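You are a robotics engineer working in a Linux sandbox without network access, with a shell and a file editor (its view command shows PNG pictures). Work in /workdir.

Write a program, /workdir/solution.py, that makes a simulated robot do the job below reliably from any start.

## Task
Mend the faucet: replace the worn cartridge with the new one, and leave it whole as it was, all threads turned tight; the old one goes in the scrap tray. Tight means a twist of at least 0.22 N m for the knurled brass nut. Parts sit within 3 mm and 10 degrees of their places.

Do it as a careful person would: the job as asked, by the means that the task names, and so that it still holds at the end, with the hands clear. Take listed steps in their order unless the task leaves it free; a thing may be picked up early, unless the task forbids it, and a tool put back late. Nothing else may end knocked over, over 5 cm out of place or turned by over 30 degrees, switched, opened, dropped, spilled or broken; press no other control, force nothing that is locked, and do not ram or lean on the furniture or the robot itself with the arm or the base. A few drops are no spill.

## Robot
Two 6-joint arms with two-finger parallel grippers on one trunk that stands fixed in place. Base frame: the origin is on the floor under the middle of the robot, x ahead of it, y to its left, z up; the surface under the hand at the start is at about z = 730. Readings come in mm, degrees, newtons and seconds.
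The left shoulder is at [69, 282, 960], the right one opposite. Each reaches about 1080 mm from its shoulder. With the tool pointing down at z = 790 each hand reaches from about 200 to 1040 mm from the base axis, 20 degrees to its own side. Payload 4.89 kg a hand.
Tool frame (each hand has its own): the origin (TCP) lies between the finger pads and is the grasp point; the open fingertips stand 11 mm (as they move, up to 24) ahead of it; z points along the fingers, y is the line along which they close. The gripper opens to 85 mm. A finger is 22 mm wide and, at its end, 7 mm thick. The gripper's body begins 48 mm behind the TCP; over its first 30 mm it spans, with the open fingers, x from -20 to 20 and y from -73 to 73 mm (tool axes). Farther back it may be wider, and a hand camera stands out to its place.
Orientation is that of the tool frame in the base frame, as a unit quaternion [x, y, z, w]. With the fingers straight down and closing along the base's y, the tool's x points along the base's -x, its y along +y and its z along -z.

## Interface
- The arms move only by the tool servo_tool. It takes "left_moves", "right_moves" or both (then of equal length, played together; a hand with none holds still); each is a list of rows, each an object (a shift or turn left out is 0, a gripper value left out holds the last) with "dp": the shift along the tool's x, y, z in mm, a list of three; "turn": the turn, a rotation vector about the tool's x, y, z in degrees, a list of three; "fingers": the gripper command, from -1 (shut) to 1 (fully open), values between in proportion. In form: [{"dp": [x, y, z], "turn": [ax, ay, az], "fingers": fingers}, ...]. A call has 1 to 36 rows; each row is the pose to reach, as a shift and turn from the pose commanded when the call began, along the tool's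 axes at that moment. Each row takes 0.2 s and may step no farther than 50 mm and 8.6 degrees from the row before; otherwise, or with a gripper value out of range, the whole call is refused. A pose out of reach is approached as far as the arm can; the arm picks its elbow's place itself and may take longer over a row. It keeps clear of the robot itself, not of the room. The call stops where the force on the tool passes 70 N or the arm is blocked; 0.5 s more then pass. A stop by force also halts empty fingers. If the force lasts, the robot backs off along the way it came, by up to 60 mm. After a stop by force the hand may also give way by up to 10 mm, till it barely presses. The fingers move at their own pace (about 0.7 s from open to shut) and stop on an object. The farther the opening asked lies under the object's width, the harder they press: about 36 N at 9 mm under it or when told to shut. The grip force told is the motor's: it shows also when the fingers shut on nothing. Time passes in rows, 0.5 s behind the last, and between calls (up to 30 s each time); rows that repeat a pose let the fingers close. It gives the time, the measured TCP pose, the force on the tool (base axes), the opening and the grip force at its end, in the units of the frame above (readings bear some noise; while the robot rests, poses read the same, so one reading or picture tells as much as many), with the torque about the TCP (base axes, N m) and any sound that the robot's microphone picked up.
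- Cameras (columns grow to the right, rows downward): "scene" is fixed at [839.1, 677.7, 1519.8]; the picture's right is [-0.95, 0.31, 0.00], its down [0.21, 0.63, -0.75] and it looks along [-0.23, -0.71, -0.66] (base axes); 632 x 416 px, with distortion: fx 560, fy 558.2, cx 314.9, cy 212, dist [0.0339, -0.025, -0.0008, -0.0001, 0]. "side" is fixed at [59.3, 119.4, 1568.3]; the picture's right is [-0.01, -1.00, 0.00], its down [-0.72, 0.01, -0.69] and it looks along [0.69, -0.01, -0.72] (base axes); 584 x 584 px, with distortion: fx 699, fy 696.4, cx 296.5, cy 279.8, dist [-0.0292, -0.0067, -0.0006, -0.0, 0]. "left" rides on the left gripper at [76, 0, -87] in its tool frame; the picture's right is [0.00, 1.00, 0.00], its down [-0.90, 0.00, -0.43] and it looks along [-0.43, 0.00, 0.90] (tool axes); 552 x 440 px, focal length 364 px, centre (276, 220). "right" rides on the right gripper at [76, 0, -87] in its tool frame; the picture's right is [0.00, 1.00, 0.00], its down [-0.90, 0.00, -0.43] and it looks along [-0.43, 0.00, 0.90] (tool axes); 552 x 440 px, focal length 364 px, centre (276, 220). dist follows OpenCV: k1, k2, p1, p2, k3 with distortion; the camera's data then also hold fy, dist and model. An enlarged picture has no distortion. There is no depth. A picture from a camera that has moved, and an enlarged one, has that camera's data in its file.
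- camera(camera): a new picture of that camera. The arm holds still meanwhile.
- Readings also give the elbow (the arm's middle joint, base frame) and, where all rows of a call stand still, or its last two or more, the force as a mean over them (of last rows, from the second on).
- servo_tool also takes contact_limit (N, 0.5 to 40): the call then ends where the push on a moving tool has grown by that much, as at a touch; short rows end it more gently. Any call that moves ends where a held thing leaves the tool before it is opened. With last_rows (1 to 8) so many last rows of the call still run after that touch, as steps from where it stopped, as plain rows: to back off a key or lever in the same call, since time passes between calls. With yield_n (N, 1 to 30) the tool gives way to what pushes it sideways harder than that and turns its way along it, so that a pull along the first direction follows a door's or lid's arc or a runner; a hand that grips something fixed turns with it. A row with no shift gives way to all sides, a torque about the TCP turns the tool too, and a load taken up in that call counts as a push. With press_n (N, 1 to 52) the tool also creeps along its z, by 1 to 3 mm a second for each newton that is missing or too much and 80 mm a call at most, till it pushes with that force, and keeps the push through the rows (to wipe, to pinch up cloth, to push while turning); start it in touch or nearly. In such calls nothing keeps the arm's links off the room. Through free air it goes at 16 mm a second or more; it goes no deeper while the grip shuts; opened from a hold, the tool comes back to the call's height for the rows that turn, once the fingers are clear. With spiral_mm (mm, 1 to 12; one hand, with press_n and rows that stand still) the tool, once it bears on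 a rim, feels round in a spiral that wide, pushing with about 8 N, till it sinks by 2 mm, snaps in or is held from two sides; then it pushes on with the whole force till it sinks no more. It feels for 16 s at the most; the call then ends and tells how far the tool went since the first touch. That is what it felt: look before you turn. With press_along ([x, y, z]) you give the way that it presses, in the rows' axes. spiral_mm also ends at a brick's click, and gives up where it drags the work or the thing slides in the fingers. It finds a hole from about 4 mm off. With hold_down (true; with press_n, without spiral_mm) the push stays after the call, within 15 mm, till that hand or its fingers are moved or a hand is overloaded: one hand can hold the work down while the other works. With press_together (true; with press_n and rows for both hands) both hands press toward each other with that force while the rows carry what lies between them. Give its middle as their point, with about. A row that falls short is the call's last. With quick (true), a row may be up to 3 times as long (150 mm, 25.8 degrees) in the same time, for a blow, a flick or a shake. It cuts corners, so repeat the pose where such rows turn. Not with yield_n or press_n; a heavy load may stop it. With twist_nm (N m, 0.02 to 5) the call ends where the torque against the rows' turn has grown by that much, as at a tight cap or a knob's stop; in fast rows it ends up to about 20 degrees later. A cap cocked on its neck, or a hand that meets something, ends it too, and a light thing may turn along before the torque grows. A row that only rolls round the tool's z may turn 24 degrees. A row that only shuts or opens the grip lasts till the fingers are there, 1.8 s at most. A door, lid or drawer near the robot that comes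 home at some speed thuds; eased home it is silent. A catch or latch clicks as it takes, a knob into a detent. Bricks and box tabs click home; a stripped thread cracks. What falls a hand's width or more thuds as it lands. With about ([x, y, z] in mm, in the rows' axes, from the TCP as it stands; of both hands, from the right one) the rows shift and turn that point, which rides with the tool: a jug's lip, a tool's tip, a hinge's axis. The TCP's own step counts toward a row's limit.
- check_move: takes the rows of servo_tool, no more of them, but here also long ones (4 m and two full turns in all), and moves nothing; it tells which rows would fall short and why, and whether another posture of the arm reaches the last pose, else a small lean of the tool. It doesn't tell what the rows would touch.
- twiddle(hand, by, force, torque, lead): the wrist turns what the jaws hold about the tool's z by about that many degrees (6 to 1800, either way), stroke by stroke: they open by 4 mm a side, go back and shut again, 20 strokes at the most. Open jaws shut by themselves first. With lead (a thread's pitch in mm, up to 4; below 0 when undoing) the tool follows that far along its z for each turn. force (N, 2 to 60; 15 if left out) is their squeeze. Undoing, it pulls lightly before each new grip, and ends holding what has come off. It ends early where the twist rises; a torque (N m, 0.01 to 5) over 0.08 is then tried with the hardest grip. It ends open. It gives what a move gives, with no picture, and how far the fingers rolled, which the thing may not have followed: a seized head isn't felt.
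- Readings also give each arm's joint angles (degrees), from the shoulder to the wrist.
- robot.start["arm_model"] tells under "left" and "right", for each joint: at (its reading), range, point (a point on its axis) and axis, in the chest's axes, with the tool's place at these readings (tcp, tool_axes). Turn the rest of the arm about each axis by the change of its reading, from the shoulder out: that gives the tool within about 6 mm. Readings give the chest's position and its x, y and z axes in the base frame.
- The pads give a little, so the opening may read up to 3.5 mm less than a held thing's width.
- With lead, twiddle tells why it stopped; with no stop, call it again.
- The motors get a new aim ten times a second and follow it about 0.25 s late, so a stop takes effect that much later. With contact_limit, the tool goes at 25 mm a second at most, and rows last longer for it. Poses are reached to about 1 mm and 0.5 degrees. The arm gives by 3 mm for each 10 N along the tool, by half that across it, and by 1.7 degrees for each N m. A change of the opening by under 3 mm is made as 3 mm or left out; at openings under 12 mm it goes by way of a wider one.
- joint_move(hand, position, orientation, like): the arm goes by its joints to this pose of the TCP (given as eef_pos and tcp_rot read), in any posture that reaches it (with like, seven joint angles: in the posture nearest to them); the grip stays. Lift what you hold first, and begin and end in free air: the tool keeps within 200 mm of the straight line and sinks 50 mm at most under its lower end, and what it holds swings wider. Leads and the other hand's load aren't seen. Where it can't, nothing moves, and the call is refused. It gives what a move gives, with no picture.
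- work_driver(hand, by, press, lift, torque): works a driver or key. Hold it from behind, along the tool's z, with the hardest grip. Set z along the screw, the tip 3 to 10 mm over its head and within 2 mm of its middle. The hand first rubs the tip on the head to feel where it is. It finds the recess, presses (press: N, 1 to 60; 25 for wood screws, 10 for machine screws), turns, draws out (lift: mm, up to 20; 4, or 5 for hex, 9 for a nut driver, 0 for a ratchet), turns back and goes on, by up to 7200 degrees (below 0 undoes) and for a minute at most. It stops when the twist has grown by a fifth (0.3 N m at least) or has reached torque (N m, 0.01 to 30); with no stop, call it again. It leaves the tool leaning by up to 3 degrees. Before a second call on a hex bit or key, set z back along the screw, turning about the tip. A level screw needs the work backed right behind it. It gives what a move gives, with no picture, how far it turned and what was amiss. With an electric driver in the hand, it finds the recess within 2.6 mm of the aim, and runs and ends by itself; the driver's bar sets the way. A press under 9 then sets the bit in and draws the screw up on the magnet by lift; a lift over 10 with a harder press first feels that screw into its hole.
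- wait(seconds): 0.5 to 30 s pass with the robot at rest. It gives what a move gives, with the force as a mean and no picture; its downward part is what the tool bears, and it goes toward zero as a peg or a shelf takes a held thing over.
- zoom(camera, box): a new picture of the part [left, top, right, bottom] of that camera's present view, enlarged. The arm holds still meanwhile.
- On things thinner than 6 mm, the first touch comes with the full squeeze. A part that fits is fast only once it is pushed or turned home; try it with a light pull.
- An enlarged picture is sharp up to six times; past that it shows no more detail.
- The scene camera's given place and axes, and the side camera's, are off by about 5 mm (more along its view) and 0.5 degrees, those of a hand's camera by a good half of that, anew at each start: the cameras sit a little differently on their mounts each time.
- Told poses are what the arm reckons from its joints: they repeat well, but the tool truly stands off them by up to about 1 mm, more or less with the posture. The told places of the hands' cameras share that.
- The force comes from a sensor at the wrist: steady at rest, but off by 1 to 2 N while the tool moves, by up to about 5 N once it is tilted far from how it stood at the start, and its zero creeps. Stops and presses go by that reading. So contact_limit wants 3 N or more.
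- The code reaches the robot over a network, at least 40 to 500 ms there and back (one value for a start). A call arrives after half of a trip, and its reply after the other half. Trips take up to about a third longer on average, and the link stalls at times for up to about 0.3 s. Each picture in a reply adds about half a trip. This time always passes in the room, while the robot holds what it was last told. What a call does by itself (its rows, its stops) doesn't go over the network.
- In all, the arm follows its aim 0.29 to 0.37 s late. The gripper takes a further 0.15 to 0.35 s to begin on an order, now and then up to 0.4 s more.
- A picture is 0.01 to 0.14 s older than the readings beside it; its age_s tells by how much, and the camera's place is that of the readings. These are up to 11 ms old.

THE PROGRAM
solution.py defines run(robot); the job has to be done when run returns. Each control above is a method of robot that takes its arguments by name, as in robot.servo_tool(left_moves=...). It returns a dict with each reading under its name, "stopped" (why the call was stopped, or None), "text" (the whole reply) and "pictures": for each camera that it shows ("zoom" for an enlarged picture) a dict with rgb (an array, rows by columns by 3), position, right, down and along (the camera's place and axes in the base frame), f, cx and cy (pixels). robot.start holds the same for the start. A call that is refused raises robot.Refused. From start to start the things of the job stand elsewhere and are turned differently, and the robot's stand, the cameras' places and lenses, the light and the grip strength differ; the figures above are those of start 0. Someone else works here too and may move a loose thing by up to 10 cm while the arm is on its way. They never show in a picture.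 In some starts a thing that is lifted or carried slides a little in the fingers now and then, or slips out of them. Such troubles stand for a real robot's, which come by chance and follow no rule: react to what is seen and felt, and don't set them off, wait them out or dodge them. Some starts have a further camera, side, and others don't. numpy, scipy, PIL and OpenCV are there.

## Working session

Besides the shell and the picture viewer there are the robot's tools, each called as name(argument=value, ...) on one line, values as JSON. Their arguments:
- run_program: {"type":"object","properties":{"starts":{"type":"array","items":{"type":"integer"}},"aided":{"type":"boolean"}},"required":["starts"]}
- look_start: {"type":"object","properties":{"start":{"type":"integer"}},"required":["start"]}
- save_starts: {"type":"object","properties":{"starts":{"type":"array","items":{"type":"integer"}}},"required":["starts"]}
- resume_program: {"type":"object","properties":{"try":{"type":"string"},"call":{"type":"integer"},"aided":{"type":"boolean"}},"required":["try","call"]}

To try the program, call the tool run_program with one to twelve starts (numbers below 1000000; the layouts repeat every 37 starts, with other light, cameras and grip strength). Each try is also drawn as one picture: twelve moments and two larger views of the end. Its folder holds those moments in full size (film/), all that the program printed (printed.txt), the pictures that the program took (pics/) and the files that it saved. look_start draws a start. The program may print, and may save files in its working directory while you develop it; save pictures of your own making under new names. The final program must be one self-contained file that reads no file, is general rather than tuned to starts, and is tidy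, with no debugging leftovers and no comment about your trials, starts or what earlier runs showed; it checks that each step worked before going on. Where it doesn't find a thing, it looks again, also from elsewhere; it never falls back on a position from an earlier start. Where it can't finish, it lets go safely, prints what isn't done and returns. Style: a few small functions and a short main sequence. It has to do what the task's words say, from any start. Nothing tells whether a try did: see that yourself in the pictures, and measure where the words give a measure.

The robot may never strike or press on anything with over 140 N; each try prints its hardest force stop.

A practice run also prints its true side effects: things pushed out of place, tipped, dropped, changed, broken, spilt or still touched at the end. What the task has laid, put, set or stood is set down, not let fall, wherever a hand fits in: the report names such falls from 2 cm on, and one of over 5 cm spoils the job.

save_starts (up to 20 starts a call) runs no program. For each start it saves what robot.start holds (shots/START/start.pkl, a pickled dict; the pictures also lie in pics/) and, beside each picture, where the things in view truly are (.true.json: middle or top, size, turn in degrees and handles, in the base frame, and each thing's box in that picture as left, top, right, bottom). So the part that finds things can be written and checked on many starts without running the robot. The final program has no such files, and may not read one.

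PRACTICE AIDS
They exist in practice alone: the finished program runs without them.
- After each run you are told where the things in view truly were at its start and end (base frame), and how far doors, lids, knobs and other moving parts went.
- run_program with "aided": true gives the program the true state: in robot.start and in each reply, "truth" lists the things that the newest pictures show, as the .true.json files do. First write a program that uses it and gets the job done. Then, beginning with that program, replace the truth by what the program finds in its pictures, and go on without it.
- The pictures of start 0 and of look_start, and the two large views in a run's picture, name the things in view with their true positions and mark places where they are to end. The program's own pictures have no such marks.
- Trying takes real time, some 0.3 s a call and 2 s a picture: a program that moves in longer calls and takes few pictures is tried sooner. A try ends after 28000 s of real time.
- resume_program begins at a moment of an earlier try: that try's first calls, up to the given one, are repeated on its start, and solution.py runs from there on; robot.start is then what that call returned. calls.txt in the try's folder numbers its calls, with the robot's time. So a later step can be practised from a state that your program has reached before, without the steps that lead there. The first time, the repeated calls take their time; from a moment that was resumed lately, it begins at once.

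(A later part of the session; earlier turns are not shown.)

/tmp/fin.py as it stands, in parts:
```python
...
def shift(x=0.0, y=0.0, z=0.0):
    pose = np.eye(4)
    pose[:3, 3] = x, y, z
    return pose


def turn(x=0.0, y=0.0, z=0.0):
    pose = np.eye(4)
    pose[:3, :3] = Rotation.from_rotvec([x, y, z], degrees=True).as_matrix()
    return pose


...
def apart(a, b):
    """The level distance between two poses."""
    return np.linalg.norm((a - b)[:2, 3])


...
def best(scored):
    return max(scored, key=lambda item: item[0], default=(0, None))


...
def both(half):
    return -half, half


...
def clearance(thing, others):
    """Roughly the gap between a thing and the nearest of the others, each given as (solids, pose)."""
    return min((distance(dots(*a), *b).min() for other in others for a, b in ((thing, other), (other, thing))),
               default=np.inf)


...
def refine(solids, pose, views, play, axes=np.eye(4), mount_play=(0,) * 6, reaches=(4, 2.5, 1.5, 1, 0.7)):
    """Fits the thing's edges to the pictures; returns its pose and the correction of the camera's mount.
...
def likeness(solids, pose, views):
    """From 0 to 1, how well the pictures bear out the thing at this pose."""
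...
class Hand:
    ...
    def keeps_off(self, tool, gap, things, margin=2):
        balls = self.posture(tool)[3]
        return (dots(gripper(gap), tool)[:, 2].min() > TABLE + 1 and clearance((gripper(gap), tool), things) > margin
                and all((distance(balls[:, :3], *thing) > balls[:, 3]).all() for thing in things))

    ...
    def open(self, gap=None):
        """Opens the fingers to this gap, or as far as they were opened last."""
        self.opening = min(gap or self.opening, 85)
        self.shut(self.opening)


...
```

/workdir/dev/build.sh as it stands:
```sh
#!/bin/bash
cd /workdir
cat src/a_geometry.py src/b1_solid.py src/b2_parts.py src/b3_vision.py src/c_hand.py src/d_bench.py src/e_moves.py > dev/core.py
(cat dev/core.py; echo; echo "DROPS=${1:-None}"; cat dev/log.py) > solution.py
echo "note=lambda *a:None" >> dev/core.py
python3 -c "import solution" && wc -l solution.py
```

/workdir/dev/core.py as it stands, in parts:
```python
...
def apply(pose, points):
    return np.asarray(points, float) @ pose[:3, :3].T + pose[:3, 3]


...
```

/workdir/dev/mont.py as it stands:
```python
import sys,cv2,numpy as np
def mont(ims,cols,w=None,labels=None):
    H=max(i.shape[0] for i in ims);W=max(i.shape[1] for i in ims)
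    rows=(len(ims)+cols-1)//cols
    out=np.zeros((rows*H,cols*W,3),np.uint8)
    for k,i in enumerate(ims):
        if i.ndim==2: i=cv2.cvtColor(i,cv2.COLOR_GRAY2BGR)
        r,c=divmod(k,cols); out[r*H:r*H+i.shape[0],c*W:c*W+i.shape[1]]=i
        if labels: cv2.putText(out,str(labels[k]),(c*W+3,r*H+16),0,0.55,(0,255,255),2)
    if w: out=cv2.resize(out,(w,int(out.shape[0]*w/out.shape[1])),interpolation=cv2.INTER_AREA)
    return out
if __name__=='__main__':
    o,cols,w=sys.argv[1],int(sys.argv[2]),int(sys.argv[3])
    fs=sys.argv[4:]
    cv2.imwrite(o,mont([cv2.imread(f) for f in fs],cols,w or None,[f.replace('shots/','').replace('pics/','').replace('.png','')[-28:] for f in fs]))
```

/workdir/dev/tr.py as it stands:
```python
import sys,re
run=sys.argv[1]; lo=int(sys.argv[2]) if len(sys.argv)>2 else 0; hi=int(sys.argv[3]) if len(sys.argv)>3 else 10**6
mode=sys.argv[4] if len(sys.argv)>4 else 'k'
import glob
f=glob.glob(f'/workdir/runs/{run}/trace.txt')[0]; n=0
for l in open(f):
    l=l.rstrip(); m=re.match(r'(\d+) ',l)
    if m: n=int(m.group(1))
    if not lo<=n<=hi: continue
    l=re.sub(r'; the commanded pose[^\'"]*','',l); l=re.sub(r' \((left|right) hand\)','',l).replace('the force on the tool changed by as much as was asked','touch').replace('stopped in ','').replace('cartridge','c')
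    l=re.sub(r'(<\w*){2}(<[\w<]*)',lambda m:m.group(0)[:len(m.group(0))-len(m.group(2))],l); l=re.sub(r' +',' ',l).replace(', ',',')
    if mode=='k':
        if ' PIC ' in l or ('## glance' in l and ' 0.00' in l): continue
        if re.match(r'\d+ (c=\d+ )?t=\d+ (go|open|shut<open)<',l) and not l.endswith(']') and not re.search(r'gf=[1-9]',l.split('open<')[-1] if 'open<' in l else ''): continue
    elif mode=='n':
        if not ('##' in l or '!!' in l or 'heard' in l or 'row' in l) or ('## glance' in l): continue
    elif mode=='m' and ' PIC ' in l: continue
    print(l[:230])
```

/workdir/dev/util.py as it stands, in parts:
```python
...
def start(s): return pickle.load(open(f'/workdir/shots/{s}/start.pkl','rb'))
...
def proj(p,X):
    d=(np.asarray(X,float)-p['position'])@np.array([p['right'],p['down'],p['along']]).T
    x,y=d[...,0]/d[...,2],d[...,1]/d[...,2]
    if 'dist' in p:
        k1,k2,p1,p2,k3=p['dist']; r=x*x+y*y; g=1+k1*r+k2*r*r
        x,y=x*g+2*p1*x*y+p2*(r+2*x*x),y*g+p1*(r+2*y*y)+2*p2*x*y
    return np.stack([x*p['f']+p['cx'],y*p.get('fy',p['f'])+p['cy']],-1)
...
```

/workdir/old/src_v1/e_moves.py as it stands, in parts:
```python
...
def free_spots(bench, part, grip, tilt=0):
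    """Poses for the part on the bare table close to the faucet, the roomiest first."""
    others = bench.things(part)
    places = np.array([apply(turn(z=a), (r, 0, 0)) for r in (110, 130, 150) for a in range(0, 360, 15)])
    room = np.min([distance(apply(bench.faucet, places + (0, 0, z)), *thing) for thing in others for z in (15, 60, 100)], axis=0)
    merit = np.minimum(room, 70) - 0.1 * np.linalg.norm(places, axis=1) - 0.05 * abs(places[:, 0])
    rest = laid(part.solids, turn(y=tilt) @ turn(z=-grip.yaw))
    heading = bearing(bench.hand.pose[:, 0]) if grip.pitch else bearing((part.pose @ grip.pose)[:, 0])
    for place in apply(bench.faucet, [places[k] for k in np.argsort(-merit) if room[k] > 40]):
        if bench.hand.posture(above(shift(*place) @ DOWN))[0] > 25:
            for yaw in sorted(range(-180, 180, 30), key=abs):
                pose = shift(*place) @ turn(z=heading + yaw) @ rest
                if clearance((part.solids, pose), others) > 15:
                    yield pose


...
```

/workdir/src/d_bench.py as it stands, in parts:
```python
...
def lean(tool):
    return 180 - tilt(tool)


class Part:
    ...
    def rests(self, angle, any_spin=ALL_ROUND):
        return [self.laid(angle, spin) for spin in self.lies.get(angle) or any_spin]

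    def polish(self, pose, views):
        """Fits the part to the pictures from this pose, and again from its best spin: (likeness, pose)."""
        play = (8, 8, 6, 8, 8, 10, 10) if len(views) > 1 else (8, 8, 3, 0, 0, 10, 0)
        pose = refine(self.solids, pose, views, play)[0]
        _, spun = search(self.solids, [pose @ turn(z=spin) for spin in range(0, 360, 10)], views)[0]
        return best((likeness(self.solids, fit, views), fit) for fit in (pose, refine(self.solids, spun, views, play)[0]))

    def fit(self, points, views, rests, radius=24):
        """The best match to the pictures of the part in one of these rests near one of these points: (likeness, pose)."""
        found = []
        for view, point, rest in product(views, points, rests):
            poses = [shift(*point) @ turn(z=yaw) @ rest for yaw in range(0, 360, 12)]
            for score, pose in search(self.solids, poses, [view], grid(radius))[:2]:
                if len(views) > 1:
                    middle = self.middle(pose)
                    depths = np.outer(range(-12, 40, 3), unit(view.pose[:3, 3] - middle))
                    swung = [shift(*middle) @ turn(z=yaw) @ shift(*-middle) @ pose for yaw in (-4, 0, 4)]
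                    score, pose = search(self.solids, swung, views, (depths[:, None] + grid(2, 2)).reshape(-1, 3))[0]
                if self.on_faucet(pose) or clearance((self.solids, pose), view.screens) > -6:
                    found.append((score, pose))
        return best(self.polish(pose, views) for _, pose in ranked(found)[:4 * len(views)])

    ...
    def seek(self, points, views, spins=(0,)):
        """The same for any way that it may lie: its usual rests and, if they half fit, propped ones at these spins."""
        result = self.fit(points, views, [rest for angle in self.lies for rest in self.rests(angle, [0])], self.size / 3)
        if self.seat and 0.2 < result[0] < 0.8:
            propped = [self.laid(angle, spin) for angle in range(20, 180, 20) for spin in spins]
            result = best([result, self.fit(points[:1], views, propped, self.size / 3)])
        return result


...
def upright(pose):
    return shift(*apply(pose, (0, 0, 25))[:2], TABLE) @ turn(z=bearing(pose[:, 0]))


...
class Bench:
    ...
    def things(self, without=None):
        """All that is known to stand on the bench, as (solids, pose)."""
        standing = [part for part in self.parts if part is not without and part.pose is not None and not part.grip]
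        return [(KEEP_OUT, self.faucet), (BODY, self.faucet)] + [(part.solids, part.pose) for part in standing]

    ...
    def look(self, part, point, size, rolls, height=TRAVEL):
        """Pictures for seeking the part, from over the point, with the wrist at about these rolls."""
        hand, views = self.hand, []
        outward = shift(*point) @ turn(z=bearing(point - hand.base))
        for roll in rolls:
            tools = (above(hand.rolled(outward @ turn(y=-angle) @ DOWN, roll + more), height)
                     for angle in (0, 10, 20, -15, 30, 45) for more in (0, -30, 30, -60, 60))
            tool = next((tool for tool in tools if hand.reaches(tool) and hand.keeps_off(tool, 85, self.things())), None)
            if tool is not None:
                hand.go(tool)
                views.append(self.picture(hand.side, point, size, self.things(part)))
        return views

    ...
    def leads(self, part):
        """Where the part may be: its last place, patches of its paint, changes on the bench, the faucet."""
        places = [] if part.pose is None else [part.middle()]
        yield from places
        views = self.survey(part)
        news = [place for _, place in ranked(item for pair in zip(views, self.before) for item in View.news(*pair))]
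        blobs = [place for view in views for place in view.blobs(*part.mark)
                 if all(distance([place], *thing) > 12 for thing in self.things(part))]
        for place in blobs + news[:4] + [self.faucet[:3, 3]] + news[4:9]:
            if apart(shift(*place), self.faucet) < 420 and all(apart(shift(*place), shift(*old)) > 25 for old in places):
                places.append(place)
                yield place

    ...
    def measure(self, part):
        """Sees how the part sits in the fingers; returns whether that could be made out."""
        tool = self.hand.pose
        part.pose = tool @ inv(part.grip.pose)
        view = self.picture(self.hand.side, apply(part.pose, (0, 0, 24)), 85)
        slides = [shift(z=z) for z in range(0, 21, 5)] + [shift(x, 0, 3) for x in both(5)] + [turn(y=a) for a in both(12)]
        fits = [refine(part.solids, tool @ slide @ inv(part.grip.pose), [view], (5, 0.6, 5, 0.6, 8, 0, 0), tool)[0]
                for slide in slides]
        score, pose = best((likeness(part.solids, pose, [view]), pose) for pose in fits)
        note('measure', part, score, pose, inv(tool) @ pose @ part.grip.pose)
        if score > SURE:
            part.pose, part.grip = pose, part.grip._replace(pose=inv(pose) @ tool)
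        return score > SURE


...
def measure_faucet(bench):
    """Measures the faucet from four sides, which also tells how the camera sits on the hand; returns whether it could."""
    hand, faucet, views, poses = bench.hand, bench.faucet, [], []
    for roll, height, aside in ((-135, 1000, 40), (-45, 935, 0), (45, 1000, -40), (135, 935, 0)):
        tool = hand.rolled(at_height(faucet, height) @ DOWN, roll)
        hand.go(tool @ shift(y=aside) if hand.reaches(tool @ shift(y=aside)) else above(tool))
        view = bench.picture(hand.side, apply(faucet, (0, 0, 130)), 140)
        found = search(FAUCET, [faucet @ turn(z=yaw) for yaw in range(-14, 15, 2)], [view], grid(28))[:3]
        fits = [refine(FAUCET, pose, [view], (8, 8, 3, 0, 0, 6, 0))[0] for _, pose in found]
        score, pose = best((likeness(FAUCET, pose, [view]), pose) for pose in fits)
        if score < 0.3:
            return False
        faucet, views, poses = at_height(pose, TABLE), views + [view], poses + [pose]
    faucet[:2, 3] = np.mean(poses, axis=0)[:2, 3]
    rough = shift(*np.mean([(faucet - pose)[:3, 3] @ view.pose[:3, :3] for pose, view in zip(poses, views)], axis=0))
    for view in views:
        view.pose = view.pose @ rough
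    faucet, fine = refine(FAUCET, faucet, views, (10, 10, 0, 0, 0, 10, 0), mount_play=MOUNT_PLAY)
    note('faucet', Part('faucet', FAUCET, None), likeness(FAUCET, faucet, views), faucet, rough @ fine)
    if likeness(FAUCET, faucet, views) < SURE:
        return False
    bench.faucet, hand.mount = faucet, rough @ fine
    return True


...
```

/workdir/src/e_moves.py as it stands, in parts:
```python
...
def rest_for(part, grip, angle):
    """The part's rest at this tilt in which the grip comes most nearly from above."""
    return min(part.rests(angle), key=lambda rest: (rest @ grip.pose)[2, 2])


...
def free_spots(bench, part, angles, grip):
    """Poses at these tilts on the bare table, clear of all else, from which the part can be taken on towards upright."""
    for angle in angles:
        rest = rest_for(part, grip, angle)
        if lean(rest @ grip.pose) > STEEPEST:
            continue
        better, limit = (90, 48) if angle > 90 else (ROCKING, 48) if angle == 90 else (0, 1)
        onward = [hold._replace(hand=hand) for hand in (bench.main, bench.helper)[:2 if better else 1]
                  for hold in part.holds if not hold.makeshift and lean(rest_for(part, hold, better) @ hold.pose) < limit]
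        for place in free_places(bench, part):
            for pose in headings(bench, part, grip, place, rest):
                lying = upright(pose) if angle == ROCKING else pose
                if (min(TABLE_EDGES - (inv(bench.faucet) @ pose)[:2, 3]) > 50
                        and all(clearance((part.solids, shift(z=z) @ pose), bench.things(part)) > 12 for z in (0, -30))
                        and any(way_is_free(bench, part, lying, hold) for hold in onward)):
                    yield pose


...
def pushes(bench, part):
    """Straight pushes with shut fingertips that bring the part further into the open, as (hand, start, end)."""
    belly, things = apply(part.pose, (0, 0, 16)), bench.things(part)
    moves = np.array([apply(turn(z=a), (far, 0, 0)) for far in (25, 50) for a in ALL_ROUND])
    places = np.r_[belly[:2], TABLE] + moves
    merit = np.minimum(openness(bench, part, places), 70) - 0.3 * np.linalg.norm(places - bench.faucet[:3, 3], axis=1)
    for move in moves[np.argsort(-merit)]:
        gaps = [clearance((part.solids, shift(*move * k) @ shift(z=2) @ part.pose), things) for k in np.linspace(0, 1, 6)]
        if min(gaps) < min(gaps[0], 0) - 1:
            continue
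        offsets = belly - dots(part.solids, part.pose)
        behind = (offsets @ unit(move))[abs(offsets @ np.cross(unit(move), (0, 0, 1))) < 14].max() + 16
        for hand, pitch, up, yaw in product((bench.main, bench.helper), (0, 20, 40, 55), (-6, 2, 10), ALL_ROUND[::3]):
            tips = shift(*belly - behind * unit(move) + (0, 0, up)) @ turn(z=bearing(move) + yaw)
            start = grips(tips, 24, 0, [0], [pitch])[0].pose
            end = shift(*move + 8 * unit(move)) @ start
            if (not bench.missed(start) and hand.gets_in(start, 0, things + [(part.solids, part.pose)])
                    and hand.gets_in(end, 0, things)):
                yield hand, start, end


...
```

```bash
cd /workdir; python3 - <<'E'
def edit(p,*pairs):
    s=open(p).read()
    for a,b in pairs:
        assert s.count(a)==1,(p,a); s=s.replace(a,b)
    open(p,'w').write(s)
edit('src/d_bench.py',
('''        return best((likeness(self.solids, fit, views), fit) for fit in (pose, refine(self.solids, spun, views, play)[0]))
''','''        fits = pose, refine(self.solids, spun, views, play)[0]
        return best((likeness(self.solids, fit, views), fit) for fit in fits)
'''),
('"""The best match to the pictures of the part in one of these rests near one of these points: (likeness, pose)."""',
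 '"""The best match of the part, in one of these rests near one of these points: (likeness, pose)."""'),
('''        result = self.fit(points, views, [rest for angle in self.lies for rest in self.rests(angle, [0])], self.size / 3)
''','''        usual = [rest for angle in self.lies for rest in self.rests(angle, [0])]
        result = self.fit(points, views, usual, self.size / 3)
'''),
('''        hand, views = self.hand, []
''','''        hand, things, views = self.hand, self.things(), []
'''),
('''hand.keeps_off(tool, 85, self.things())), None)''','''hand.keeps_off(tool, 85, things)), None)'''),
('''            if apart(shift(*place), self.faucet) < 420 and all(apart(shift(*place), shift(*old)) > 25 for old in places):
''','''            pose = shift(*place)
            if apart(pose, self.faucet) < 420 and all(apart(pose, shift(*old)) > 25 for old in places):
'''),
('''        slides = [shift(z=z) for z in range(0, 21, 5)] + [shift(x, 0, 3) for x in both(5)] + [turn(y=a) for a in both(12)]
''','''        slides = [shift(z=z) for z in range(0, 21, 5)] + [shift(5, 0, 3), shift(-5, 0, 3), turn(y=12), turn(y=-12)]
'''),
('"""Measures the faucet from four sides, which also tells how the camera sits on the hand; returns whether it could."""',
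 '"""Measures the faucet from four sides, and with it how the camera sits on the hand; returns whether it could."""'))
edit('src/e_moves.py',
('"""Poses at these tilts on the bare table, clear of all else, from which the part can be taken on towards upright."""',
 '"""Poses at these tilts on the bare table, clear of all else, from which the part can be got more upright."""'),
('''                  for hold in part.holds if not hold.makeshift and lean(rest_for(part, hold, better) @ hold.pose) < limit]
''','''                  for hold in part.holds
                  if not hold.makeshift and lean(rest_for(part, hold, better) @ hold.pose) < limit]
'''),
('''        gaps = [clearance((part.solids, shift(*move * k) @ shift(z=2) @ part.pose), things) for k in np.linspace(0, 1, 6)]
''','''        gaps = [clearance((part.solids, shift(*move * k / 5) @ shift(z=2) @ part.pose), things) for k in range(6)]
'''))
E
python3 dev/final.py /tmp/fin.py; dev/build.sh; cd dev; python3 tp.py 0 5 13 22
```

```text
unused local scores score
unused local scores score
unused local scores score
unused local scores score
1328 lines; over 125: []
1411 solution.py
0 l 48/0/0>37,-135,t0 54/0/0>-143,-82,t0 | 9/0/0 | 9/0/0 | 54/0/0 | 48/0/0 0.6s
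5 r 48/0/0>38,125,t0 54/0/0>126,72,t0 | 9/0/0 9/20/20 | 35/25/25 9/0/0 | 54/0/0 | 48/0/0 3.0s
13 r 48/0/0>99,152,t0 54/0/0>121,32,t0 | 9/0/0 | 9/10/10 9/0/0 | 54/0/0 | 48/0/0 1.7s
22 l 48/0/0>69,-111,t0 54/0/0>-72,126,t0 | 9/0/0 | 9/0/0 | 54/0/0 | 48/0/0 0.5s
```

run_program(starts=[200,201,202,203,204,205,206,207,208,209,210,211], aided=true)

```text
start 200: the program ran to its end; ended at 496 s after 238 calls; force stops 0; side effects: none; picture: runs/023_start200/film.png
truly, at the start (base frame, mm): new cartridge middle [855.0, 144.0, 765.0], turned 171.0 degrees; knurled brass nut middle [721.0, 71.0, 831.0], turned -135.0 degrees; faucet handle middle [748.0, 44.0, 874.0], turned -135.0 degrees; scrap tray top [574.0, -2.0, 734.0], turned -123.0 degrees; faucet leaflet middle [950.0, -158.0, 987.0], turned -135.0 degrees; scrap tray middle [574.0, -2.0, 745.0], turned -123.0 degrees; blue breaker middle [845.0, 378.0, 764.0], turned -133.0 degrees
truly, at the end (base frame, mm): new cartridge middle [721.0, 72.0, 841.0], turned -135.0 degrees; knurled brass nut middle [721.0, 71.0, 831.0], turned 93.0 degrees; faucet handle middle [748.0, 43.0, 874.0], turned -136.0 degrees; worn cartridge middle [574.0, -1.0, 769.0], turned -120.0 degrees; scrap tray top [574.0, -2.0, 734.0], turned -123.0 degrees
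The faucet is mended.

start 201: the program ran to its end; ended at 530 s after 225 calls; force stops 0; side effects: none; picture: runs/023_start201/film.png
truly, at the start (base frame, mm): new cartridge middle [738.0, 39.0, 765.0], turned 31.0 degrees; knurled brass nut middle [686.0, -35.0, 831.0], turned -135.0 degrees; faucet handle middle [713.0, -62.0, 874.0], turned -135.0 degrees; scrap tray top [576.0, -131.0, 734.0], turned -170.0 degrees; blue breaker middle [810.0, 272.0, 764.0], turned -133.0 degrees; scrap tray middle [576.0, -131.0, 745.0], turned -170.0 degrees; white breaker middle [850.0, 313.0, 764.0], turned -136.0 degrees; blue breaker middle [887.0, 194.0, 764.0], turned -135.0 degrees; red breaker middle [891.0, 354.0, 764.0], turned -137.0 degrees; faucet leaflet middle [902.0, -274.0, 987.0], turned -135.0 degrees
truly, at the end (base frame, mm): new cartridge middle [685.0, -34.0, 841.0], turned -135.0 degrees; knurled brass nut middle [686.0, -35.0, 831.0], turned 61.0 degrees; faucet handle middle [713.0, -62.0, 874.0], turned -134.0 degrees; worn cartridge middle [576.0, -130.0, 769.0], turned -150.0 degrees; scrap tray top [576.0, -131.0, 734.0], turned -170.0 degrees
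truly, parts that move: spare battery catch slides from 0 (shut) to 4 (open) mm: -0 at the start, -0 to -0 on the way, -0 at the end
The faucet is mended.

start 202: the program ran to its end; ended at 468 s after 210 calls; force stops 0; side effects: none; picture: runs/023_start202/film.png
truly, at the start (base frame, mm): new cartridge middle [695.0, 14.0, 765.0], turned -145.0 degrees; knurled brass nut middle [544.0, 35.0, 831.0], turned -135.0 degrees; faucet handle middle [571.0, 8.0, 874.0], turned -135.0 degrees; scrap tray top [415.0, -31.0, 734.0], turned -160.0 degrees; faucet leaflet middle [773.0, -193.0, 987.0], turned -135.0 degrees; blue breaker middle [668.0, 343.0, 764.0], turned -133.0 degrees; blue breaker middle [746.0, 265.0, 764.0], turned -135.0 degrees; white breaker middle [709.0, 383.0, 764.0], turned -136.0 degrees; red breaker middle [786.0, 305.0, 764.0], turned -135.0 degrees; red breaker middle [750.0, 424.0, 764.0], turned -137.0 degrees; red breaker middle [824.0, 187.0, 764.0], turned -137.0 degrees; scrap tray middle [415.0, -31.0, 745.0], turned -160.0 degrees; white breaker middle [827.0, 346.0, 764.0], turned -133.0 degrees; blue breaker middle [859.0, 223.0, 764.0], turned -134.0 degrees; wide green breaker middle [902.0, 265.0, 764.0], turned -136.0 degrees
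truly, at the end (base frame, mm): new cartridge middle [543.0, 37.0, 841.0], turned -135.0 degrees; knurled brass nut middle [544.0, 35.0, 831.0], turned -41.0 degrees; faucet handle middle [571.0, 8.0, 874.0], turned -136.0 degrees; worn cartridge middle [415.0, -31.0, 769.0], turned -120.0 degrees; scrap tray top [415.0, -31.0, 734.0], turned -160.0 degrees
truly, parts that move: spare battery catch slides from 0 (shut) to 4 (open) mm: -0 at the start, -0 to -0 on the way, -0 at the end
A mishap: a move was stopped: stopped in row 22 (left hand): the held thing left the tool; the commanded pose is now the measured one.
The faucet is mended.

start 203: the program ran to its end; ended at 507 s after 253 calls; force stops 0; side effects: none; picture: runs/023_start203/film.png
truly, at the start (base frame, mm): new cartridge middle [953.0, 16.0, 765.0], turned 83.0 degrees; knurled brass nut middle [792.0, 0.0, 831.0], turned -135.0 degrees; faucet handle middle [819.0, -27.0, 874.0], turned -135.0 degrees; scrap tray top [708.0, -150.0, 734.0], turned -146.0 degrees; scrap tray middle [708.0, -150.0, 745.0], turned -146.0 degrees
truly, at the end (base frame, mm): new cartridge middle [791.0, 1.0, 841.0], turned -134.0 degrees; knurled brass nut middle [792.0, 0.0, 831.0], turned 10.0 degrees; faucet handle middle [819.0, -27.0, 874.0], turned -135.0 degrees; worn cartridge middle [708.0, -150.0, 769.0], turned -120.0 degrees; scrap tray top [708.0, -150.0, 734.0], turned -146.0 degrees
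The faucet is mended.

start 204: the program ran to its end; ended at 774 s after 320 calls; force stops 0; side effects: none; picture: runs/023_start204/film.png
truly, at the start (base frame, mm): new cartridge middle [926.0, -152.0, 765.0], turned 145.0 degrees; knurled brass nut middle [757.0, -106.0, 831.0], turned -135.0 degrees; faucet handle middle [783.0, -133.0, 874.0], turned -135.0 degrees; scrap tray top [678.0, -228.0, 734.0], turned -141.0 degrees; faucet leaflet middle [969.0, -351.0, 987.0], turned -136.0 degrees; scrap tray middle [678.0, -228.0, 745.0], turned -141.0 degrees
truly, at the end (base frame, mm): new cartridge middle [755.0, -105.0, 841.0], turned -135.0 degrees; knurled brass nut middle [757.0, -106.0, 831.0], turned 48.0 degrees; faucet handle middle [784.0, -133.0, 874.0], turned -134.0 degrees; worn cartridge middle [677.0, -228.0, 752.0], turned -61.0 degrees; scrap tray top [675.0, -231.0, 734.0], turned -141.0 degrees
truly, parts that move: spare battery catch slides from 0 (shut) to 4 (open) mm: -0 at the start, -0 to -0 on the way, -0 at the end
A mishap: a move was stopped: stopped in row 12 (right hand): the held thing left the tool; the commanded pose is now the measured one.
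A mishap: the nut is not where it was.
A mishap: a move was stopped: stopped in row 12 (right hand): the held thing left the tool; the commanded pose is now the measured one.
The faucet is mended.

start 205: the program ran to its end; ended at 476 s after 216 calls; force stops 0; side effects: none; picture: runs/023_start205/film.png
truly, at the start (base frame, mm): new cartridge middle [497.0, -451.0, 765.0], turned 75.0 degrees; knurled brass nut middle [610.0, -510.0, 831.0], turned -180.0 degrees; faucet handle middle [610.0, -548.0, 874.0], turned -180.0 degrees; scrap tray top [481.0, -566.0, 734.0], turned -174.0 degrees; faucet leaflet middle [610.0, -833.0, 987.0], turned -180.0 degrees; scrap tray middle [481.0, -566.0, 745.0], turned -174.0 degrees
truly, at the end (base frame, mm): new cartridge middle [610.0, -509.0, 841.0], turned 180.0 degrees; knurled brass nut middle [610.0, -510.0, 831.0], turned 22.0 degrees; faucet handle middle [610.0, -548.0, 874.0], turned -180.0 degrees; worn cartridge middle [481.0, -565.0, 769.0], turned -180.0 degrees; scrap tray top [481.0, -566.0, 734.0], turned -174.0 degrees
The faucet is mended.

start 206: the program ran to its end; ended at 514 s after 251 calls; force stops 0; side effects: none; picture: runs/023_start206/film.png
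truly, at the start (base frame, mm): new cartridge middle [945.0, 79.0, 765.0], turned 71.0 degrees; knurled brass nut middle [810.0, 40.0, 831.0], turned -180.0 degrees; faucet handle middle [810.0, 2.0, 874.0], turned -180.0 degrees; scrap tray top [644.0, 66.0, 734.0], turned 174.0 degrees; faucet leaflet middle [810.0, -284.0, 987.0], turned -180.0 degrees; scrap tray middle [644.0, 66.0, 745.0], turned 174.0 degrees; battery charger middle [730.0, -530.0, 826.0], turned 90.0 degrees
truly, at the end (base frame, mm): new cartridge middle [810.0, 41.0, 841.0], turned -179.0 degrees; knurled brass nut middle [810.0, 40.0, 831.0], turned -13.0 degrees; faucet handle middle [810.0, 2.0, 874.0], turned 180.0 degrees; worn cartridge middle [641.0, 66.0, 769.0], turned 179.0 degrees; scrap tray top [644.0, 66.0, 734.0], turned 174.0 degrees
The faucet is mended.

start 207: the program ran to its end; ended at 475 s after 230 calls; force stops 0; side effects: none; picture: runs/023_start207/film.png
truly, at the start (base frame, mm): new cartridge middle [840.0, 64.0, 765.0], turned -61.0 degrees; knurled brass nut middle [757.0, 35.0, 831.0], turned -135.0 degrees; faucet handle middle [783.0, 8.0, 874.0], turned -135.0 degrees; scrap tray top [600.0, -9.0, 734.0], turned -156.0 degrees; faucet leaflet middle [985.0, -193.0, 987.0], turned -135.0 degrees; scrap tray middle [600.0, -9.0, 745.0], turned -156.0 degrees
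truly, at the end (base frame, mm): new cartridge middle [756.0, 37.0, 841.0], turned -135.0 degrees; knurled brass nut middle [757.0, 35.0, 831.0], turned 8.0 degrees; faucet handle middle [783.0, 8.0, 874.0], turned -135.0 degrees; worn cartridge middle [600.0, -8.0, 769.0], turned -120.0 degrees; scrap tray top [600.0, -9.0, 734.0], turned -156.0 degrees
The faucet is mended.

start 208: the program ran to its end; ended at 552 s after 238 calls; force stops 0; side effects: none; picture: runs/023_start208/film.png
truly, at the start (base frame, mm): new cartridge middle [895.0, -69.0, 765.0], turned -173.0 degrees; knurled brass nut middle [757.0, -35.0, 831.0], turned -135.0 degrees; faucet handle middle [783.0, -62.0, 874.0], turned -135.0 degrees; scrap tray top [739.0, -201.0, 734.0], turned -104.0 degrees; scrap tray middle [739.0, -201.0, 745.0], turned -104.0 degrees; blue breaker middle [880.0, 272.0, 764.0], turned -133.0 degrees
truly, at the end (base frame, mm): new cartridge middle [756.0, -34.0, 841.0], turned -135.0 degrees; knurled brass nut middle [757.0, -35.0, 831.0], turned 36.0 degrees; faucet handle middle [784.0, -62.0, 874.0], turned -135.0 degrees; worn cartridge middle [739.0, -201.0, 769.0], turned -120.0 degrees; scrap tray top [739.0, -201.0, 734.0], turned -104.0 degrees
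truly, parts that move: spare battery catch slides from 0 (shut) to 4 (open) mm: -0 at the start, -0 to -0 on the way, -0 at the end
The faucet is mended.

start 209: the program ran to its end; ended at 1072 s after 352 calls; force stops 0; side effects: none; picture: runs/023_start209/film.png
truly, at the start (base frame, mm): new cartridge middle [623.0, 215.0, 765.0], turned 116.0 degrees; knurled brass nut middle [651.0, 71.0, 831.0], turned -135.0 degrees; faucet handle middle [677.0, 44.0, 874.0], turned -135.0 degrees; scrap tray top [604.0, -106.0, 734.0], turned -154.0 degrees; faucet leaflet middle [879.0, -158.0, 987.0], turned -135.0 degrees; scrap tray middle [604.0, -106.0, 745.0], turned -154.0 degrees
truly, at the end (base frame, mm): new cartridge middle [650.0, 72.0, 841.0], turned -135.0 degrees; knurled brass nut middle [812.0, -74.0, 744.0], turned 60.0 degrees; faucet handle middle [739.0, 159.0, 758.0], turned -150.0 degrees; worn cartridge middle [600.0, -107.0, 769.0], turned -150.0 degrees; scrap tray top [604.0, -106.0, 734.0], turned -154.0 degrees; faucet leaflet middle [879.0, -158.0, 987.0], turned -135.0 degrees; scrap tray middle [604.0, -106.0, 745.0], turned -154.0 degrees; red breaker middle [930.0, 223.0, 764.0], turned -137.0 degrees; spare battery catch middle [1075.0, -241.0, 830.0], slid to -0.0 (shut 0.0, open 4.0); blue breaker middle [852.0, 301.0, 764.0], turned -135.0 degrees; blue breaker middle [965.0, 258.0, 764.0], turned -134.0 degrees; spare battery middle [1110.0, -276.0, 825.0], turned 135.0 degrees; battery charger middle [997.0, -389.0, 826.0], turned 135.0 degrees
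truly, parts that move: spare battery catch slides from 0 (shut) to 4 (open) mm: -0 at the start, -0 to -0 on the way, -0 at the end
A mishap: a move was stopped: stopped in row 9 (left hand): the held thing left the tool; the commanded pose is now the measured one.
A mishap: the nut is not in the fingers.
A mishap: the nut is nowhere to be seen.
A mishap: the nut is nowhere to be seen.
Stopped: the work on the nut failed again and again. Not done: screw the nut tight, press the handle on.

start 210: the program ran to its end; ended at 511 s after 253 calls; force stops 0; side effects: none; picture: runs/023_start210/film.png
truly, at the start (base frame, mm): new cartridge middle [766.0, 145.0, 765.0], turned 125.0 degrees; knurled brass nut middle [660.0, -10.0, 831.0], turned -180.0 degrees; faucet handle middle [660.0, -48.0, 874.0], turned -180.0 degrees; scrap tray top [822.0, -35.0, 734.0], turned 86.0 degrees; faucet leaflet middle [660.0, -334.0, 987.0], turned -180.0 degrees; battery charger middle [580.0, -580.0, 826.0], turned 90.0 degrees
truly, at the end (base frame, mm): new cartridge middle [660.0, -8.0, 841.0], turned 180.0 degrees; knurled brass nut middle [660.0, -10.0, 831.0], turned -28.0 degrees; faucet handle middle [661.0, -48.0, 874.0], turned -179.0 degrees; worn cartridge middle [821.0, -34.0, 769.0], turned -90.0 degrees; scrap tray top [822.0, -35.0, 734.0], turned 86.0 degrees; faucet leaflet middle [660.0, -334.0, 987.0], turned -180.0 degrees; battery charger middle [580.0, -580.0, 826.0], turned 90.0 degrees
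The faucet is mended.

start 211: the program ran to its end; ended at 542 s after 232 calls; force stops 0; side effects: none; picture: runs/023_start211/film.png
truly, at the start (base frame, mm): new cartridge middle [820.0, 41.0, 765.0], turned -91.0 degrees; knurled brass nut middle [615.0, 35.0, 831.0], turned -135.0 degrees; faucet handle middle [642.0, 8.0, 874.0], turned -135.0 degrees; scrap tray top [455.0, -47.0, 734.0], turned -131.0 degrees; blue breaker middle [739.0, 343.0, 764.0], turned -133.0 degrees; faucet leaflet middle [851.0, -186.0, 987.0], turned -134.0 degrees; white breaker middle [779.0, 383.0, 764.0], turned -136.0 degrees; blue breaker middle [817.0, 265.0, 764.0], turned -135.0 degrees; red breaker middle [820.0, 424.0, 764.0], turned -137.0 degrees; red breaker middle [857.0, 305.0, 764.0], turned -135.0 degrees; scrap tray middle [455.0, -47.0, 745.0], turned -131.0 degrees; white breaker middle [898.0, 346.0, 764.0], turned -133.0 degrees
truly, at the end (base frame, mm): new cartridge middle [614.0, 37.0, 841.0], turned -135.0 degrees; knurled brass nut middle [615.0, 35.0, 831.0], turned -66.0 degrees; faucet handle middle [642.0, 9.0, 874.0], turned -135.0 degrees; worn cartridge middle [455.0, -48.0, 769.0], turned -150.0 degrees; scrap tray top [455.0, -47.0, 734.0], turned -131.0 degrees
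A mishap: a move was stopped: stopped in row 2 (left hand): the held thing left the tool; the commanded pose is now the measured one.
The faucet is mended.
```

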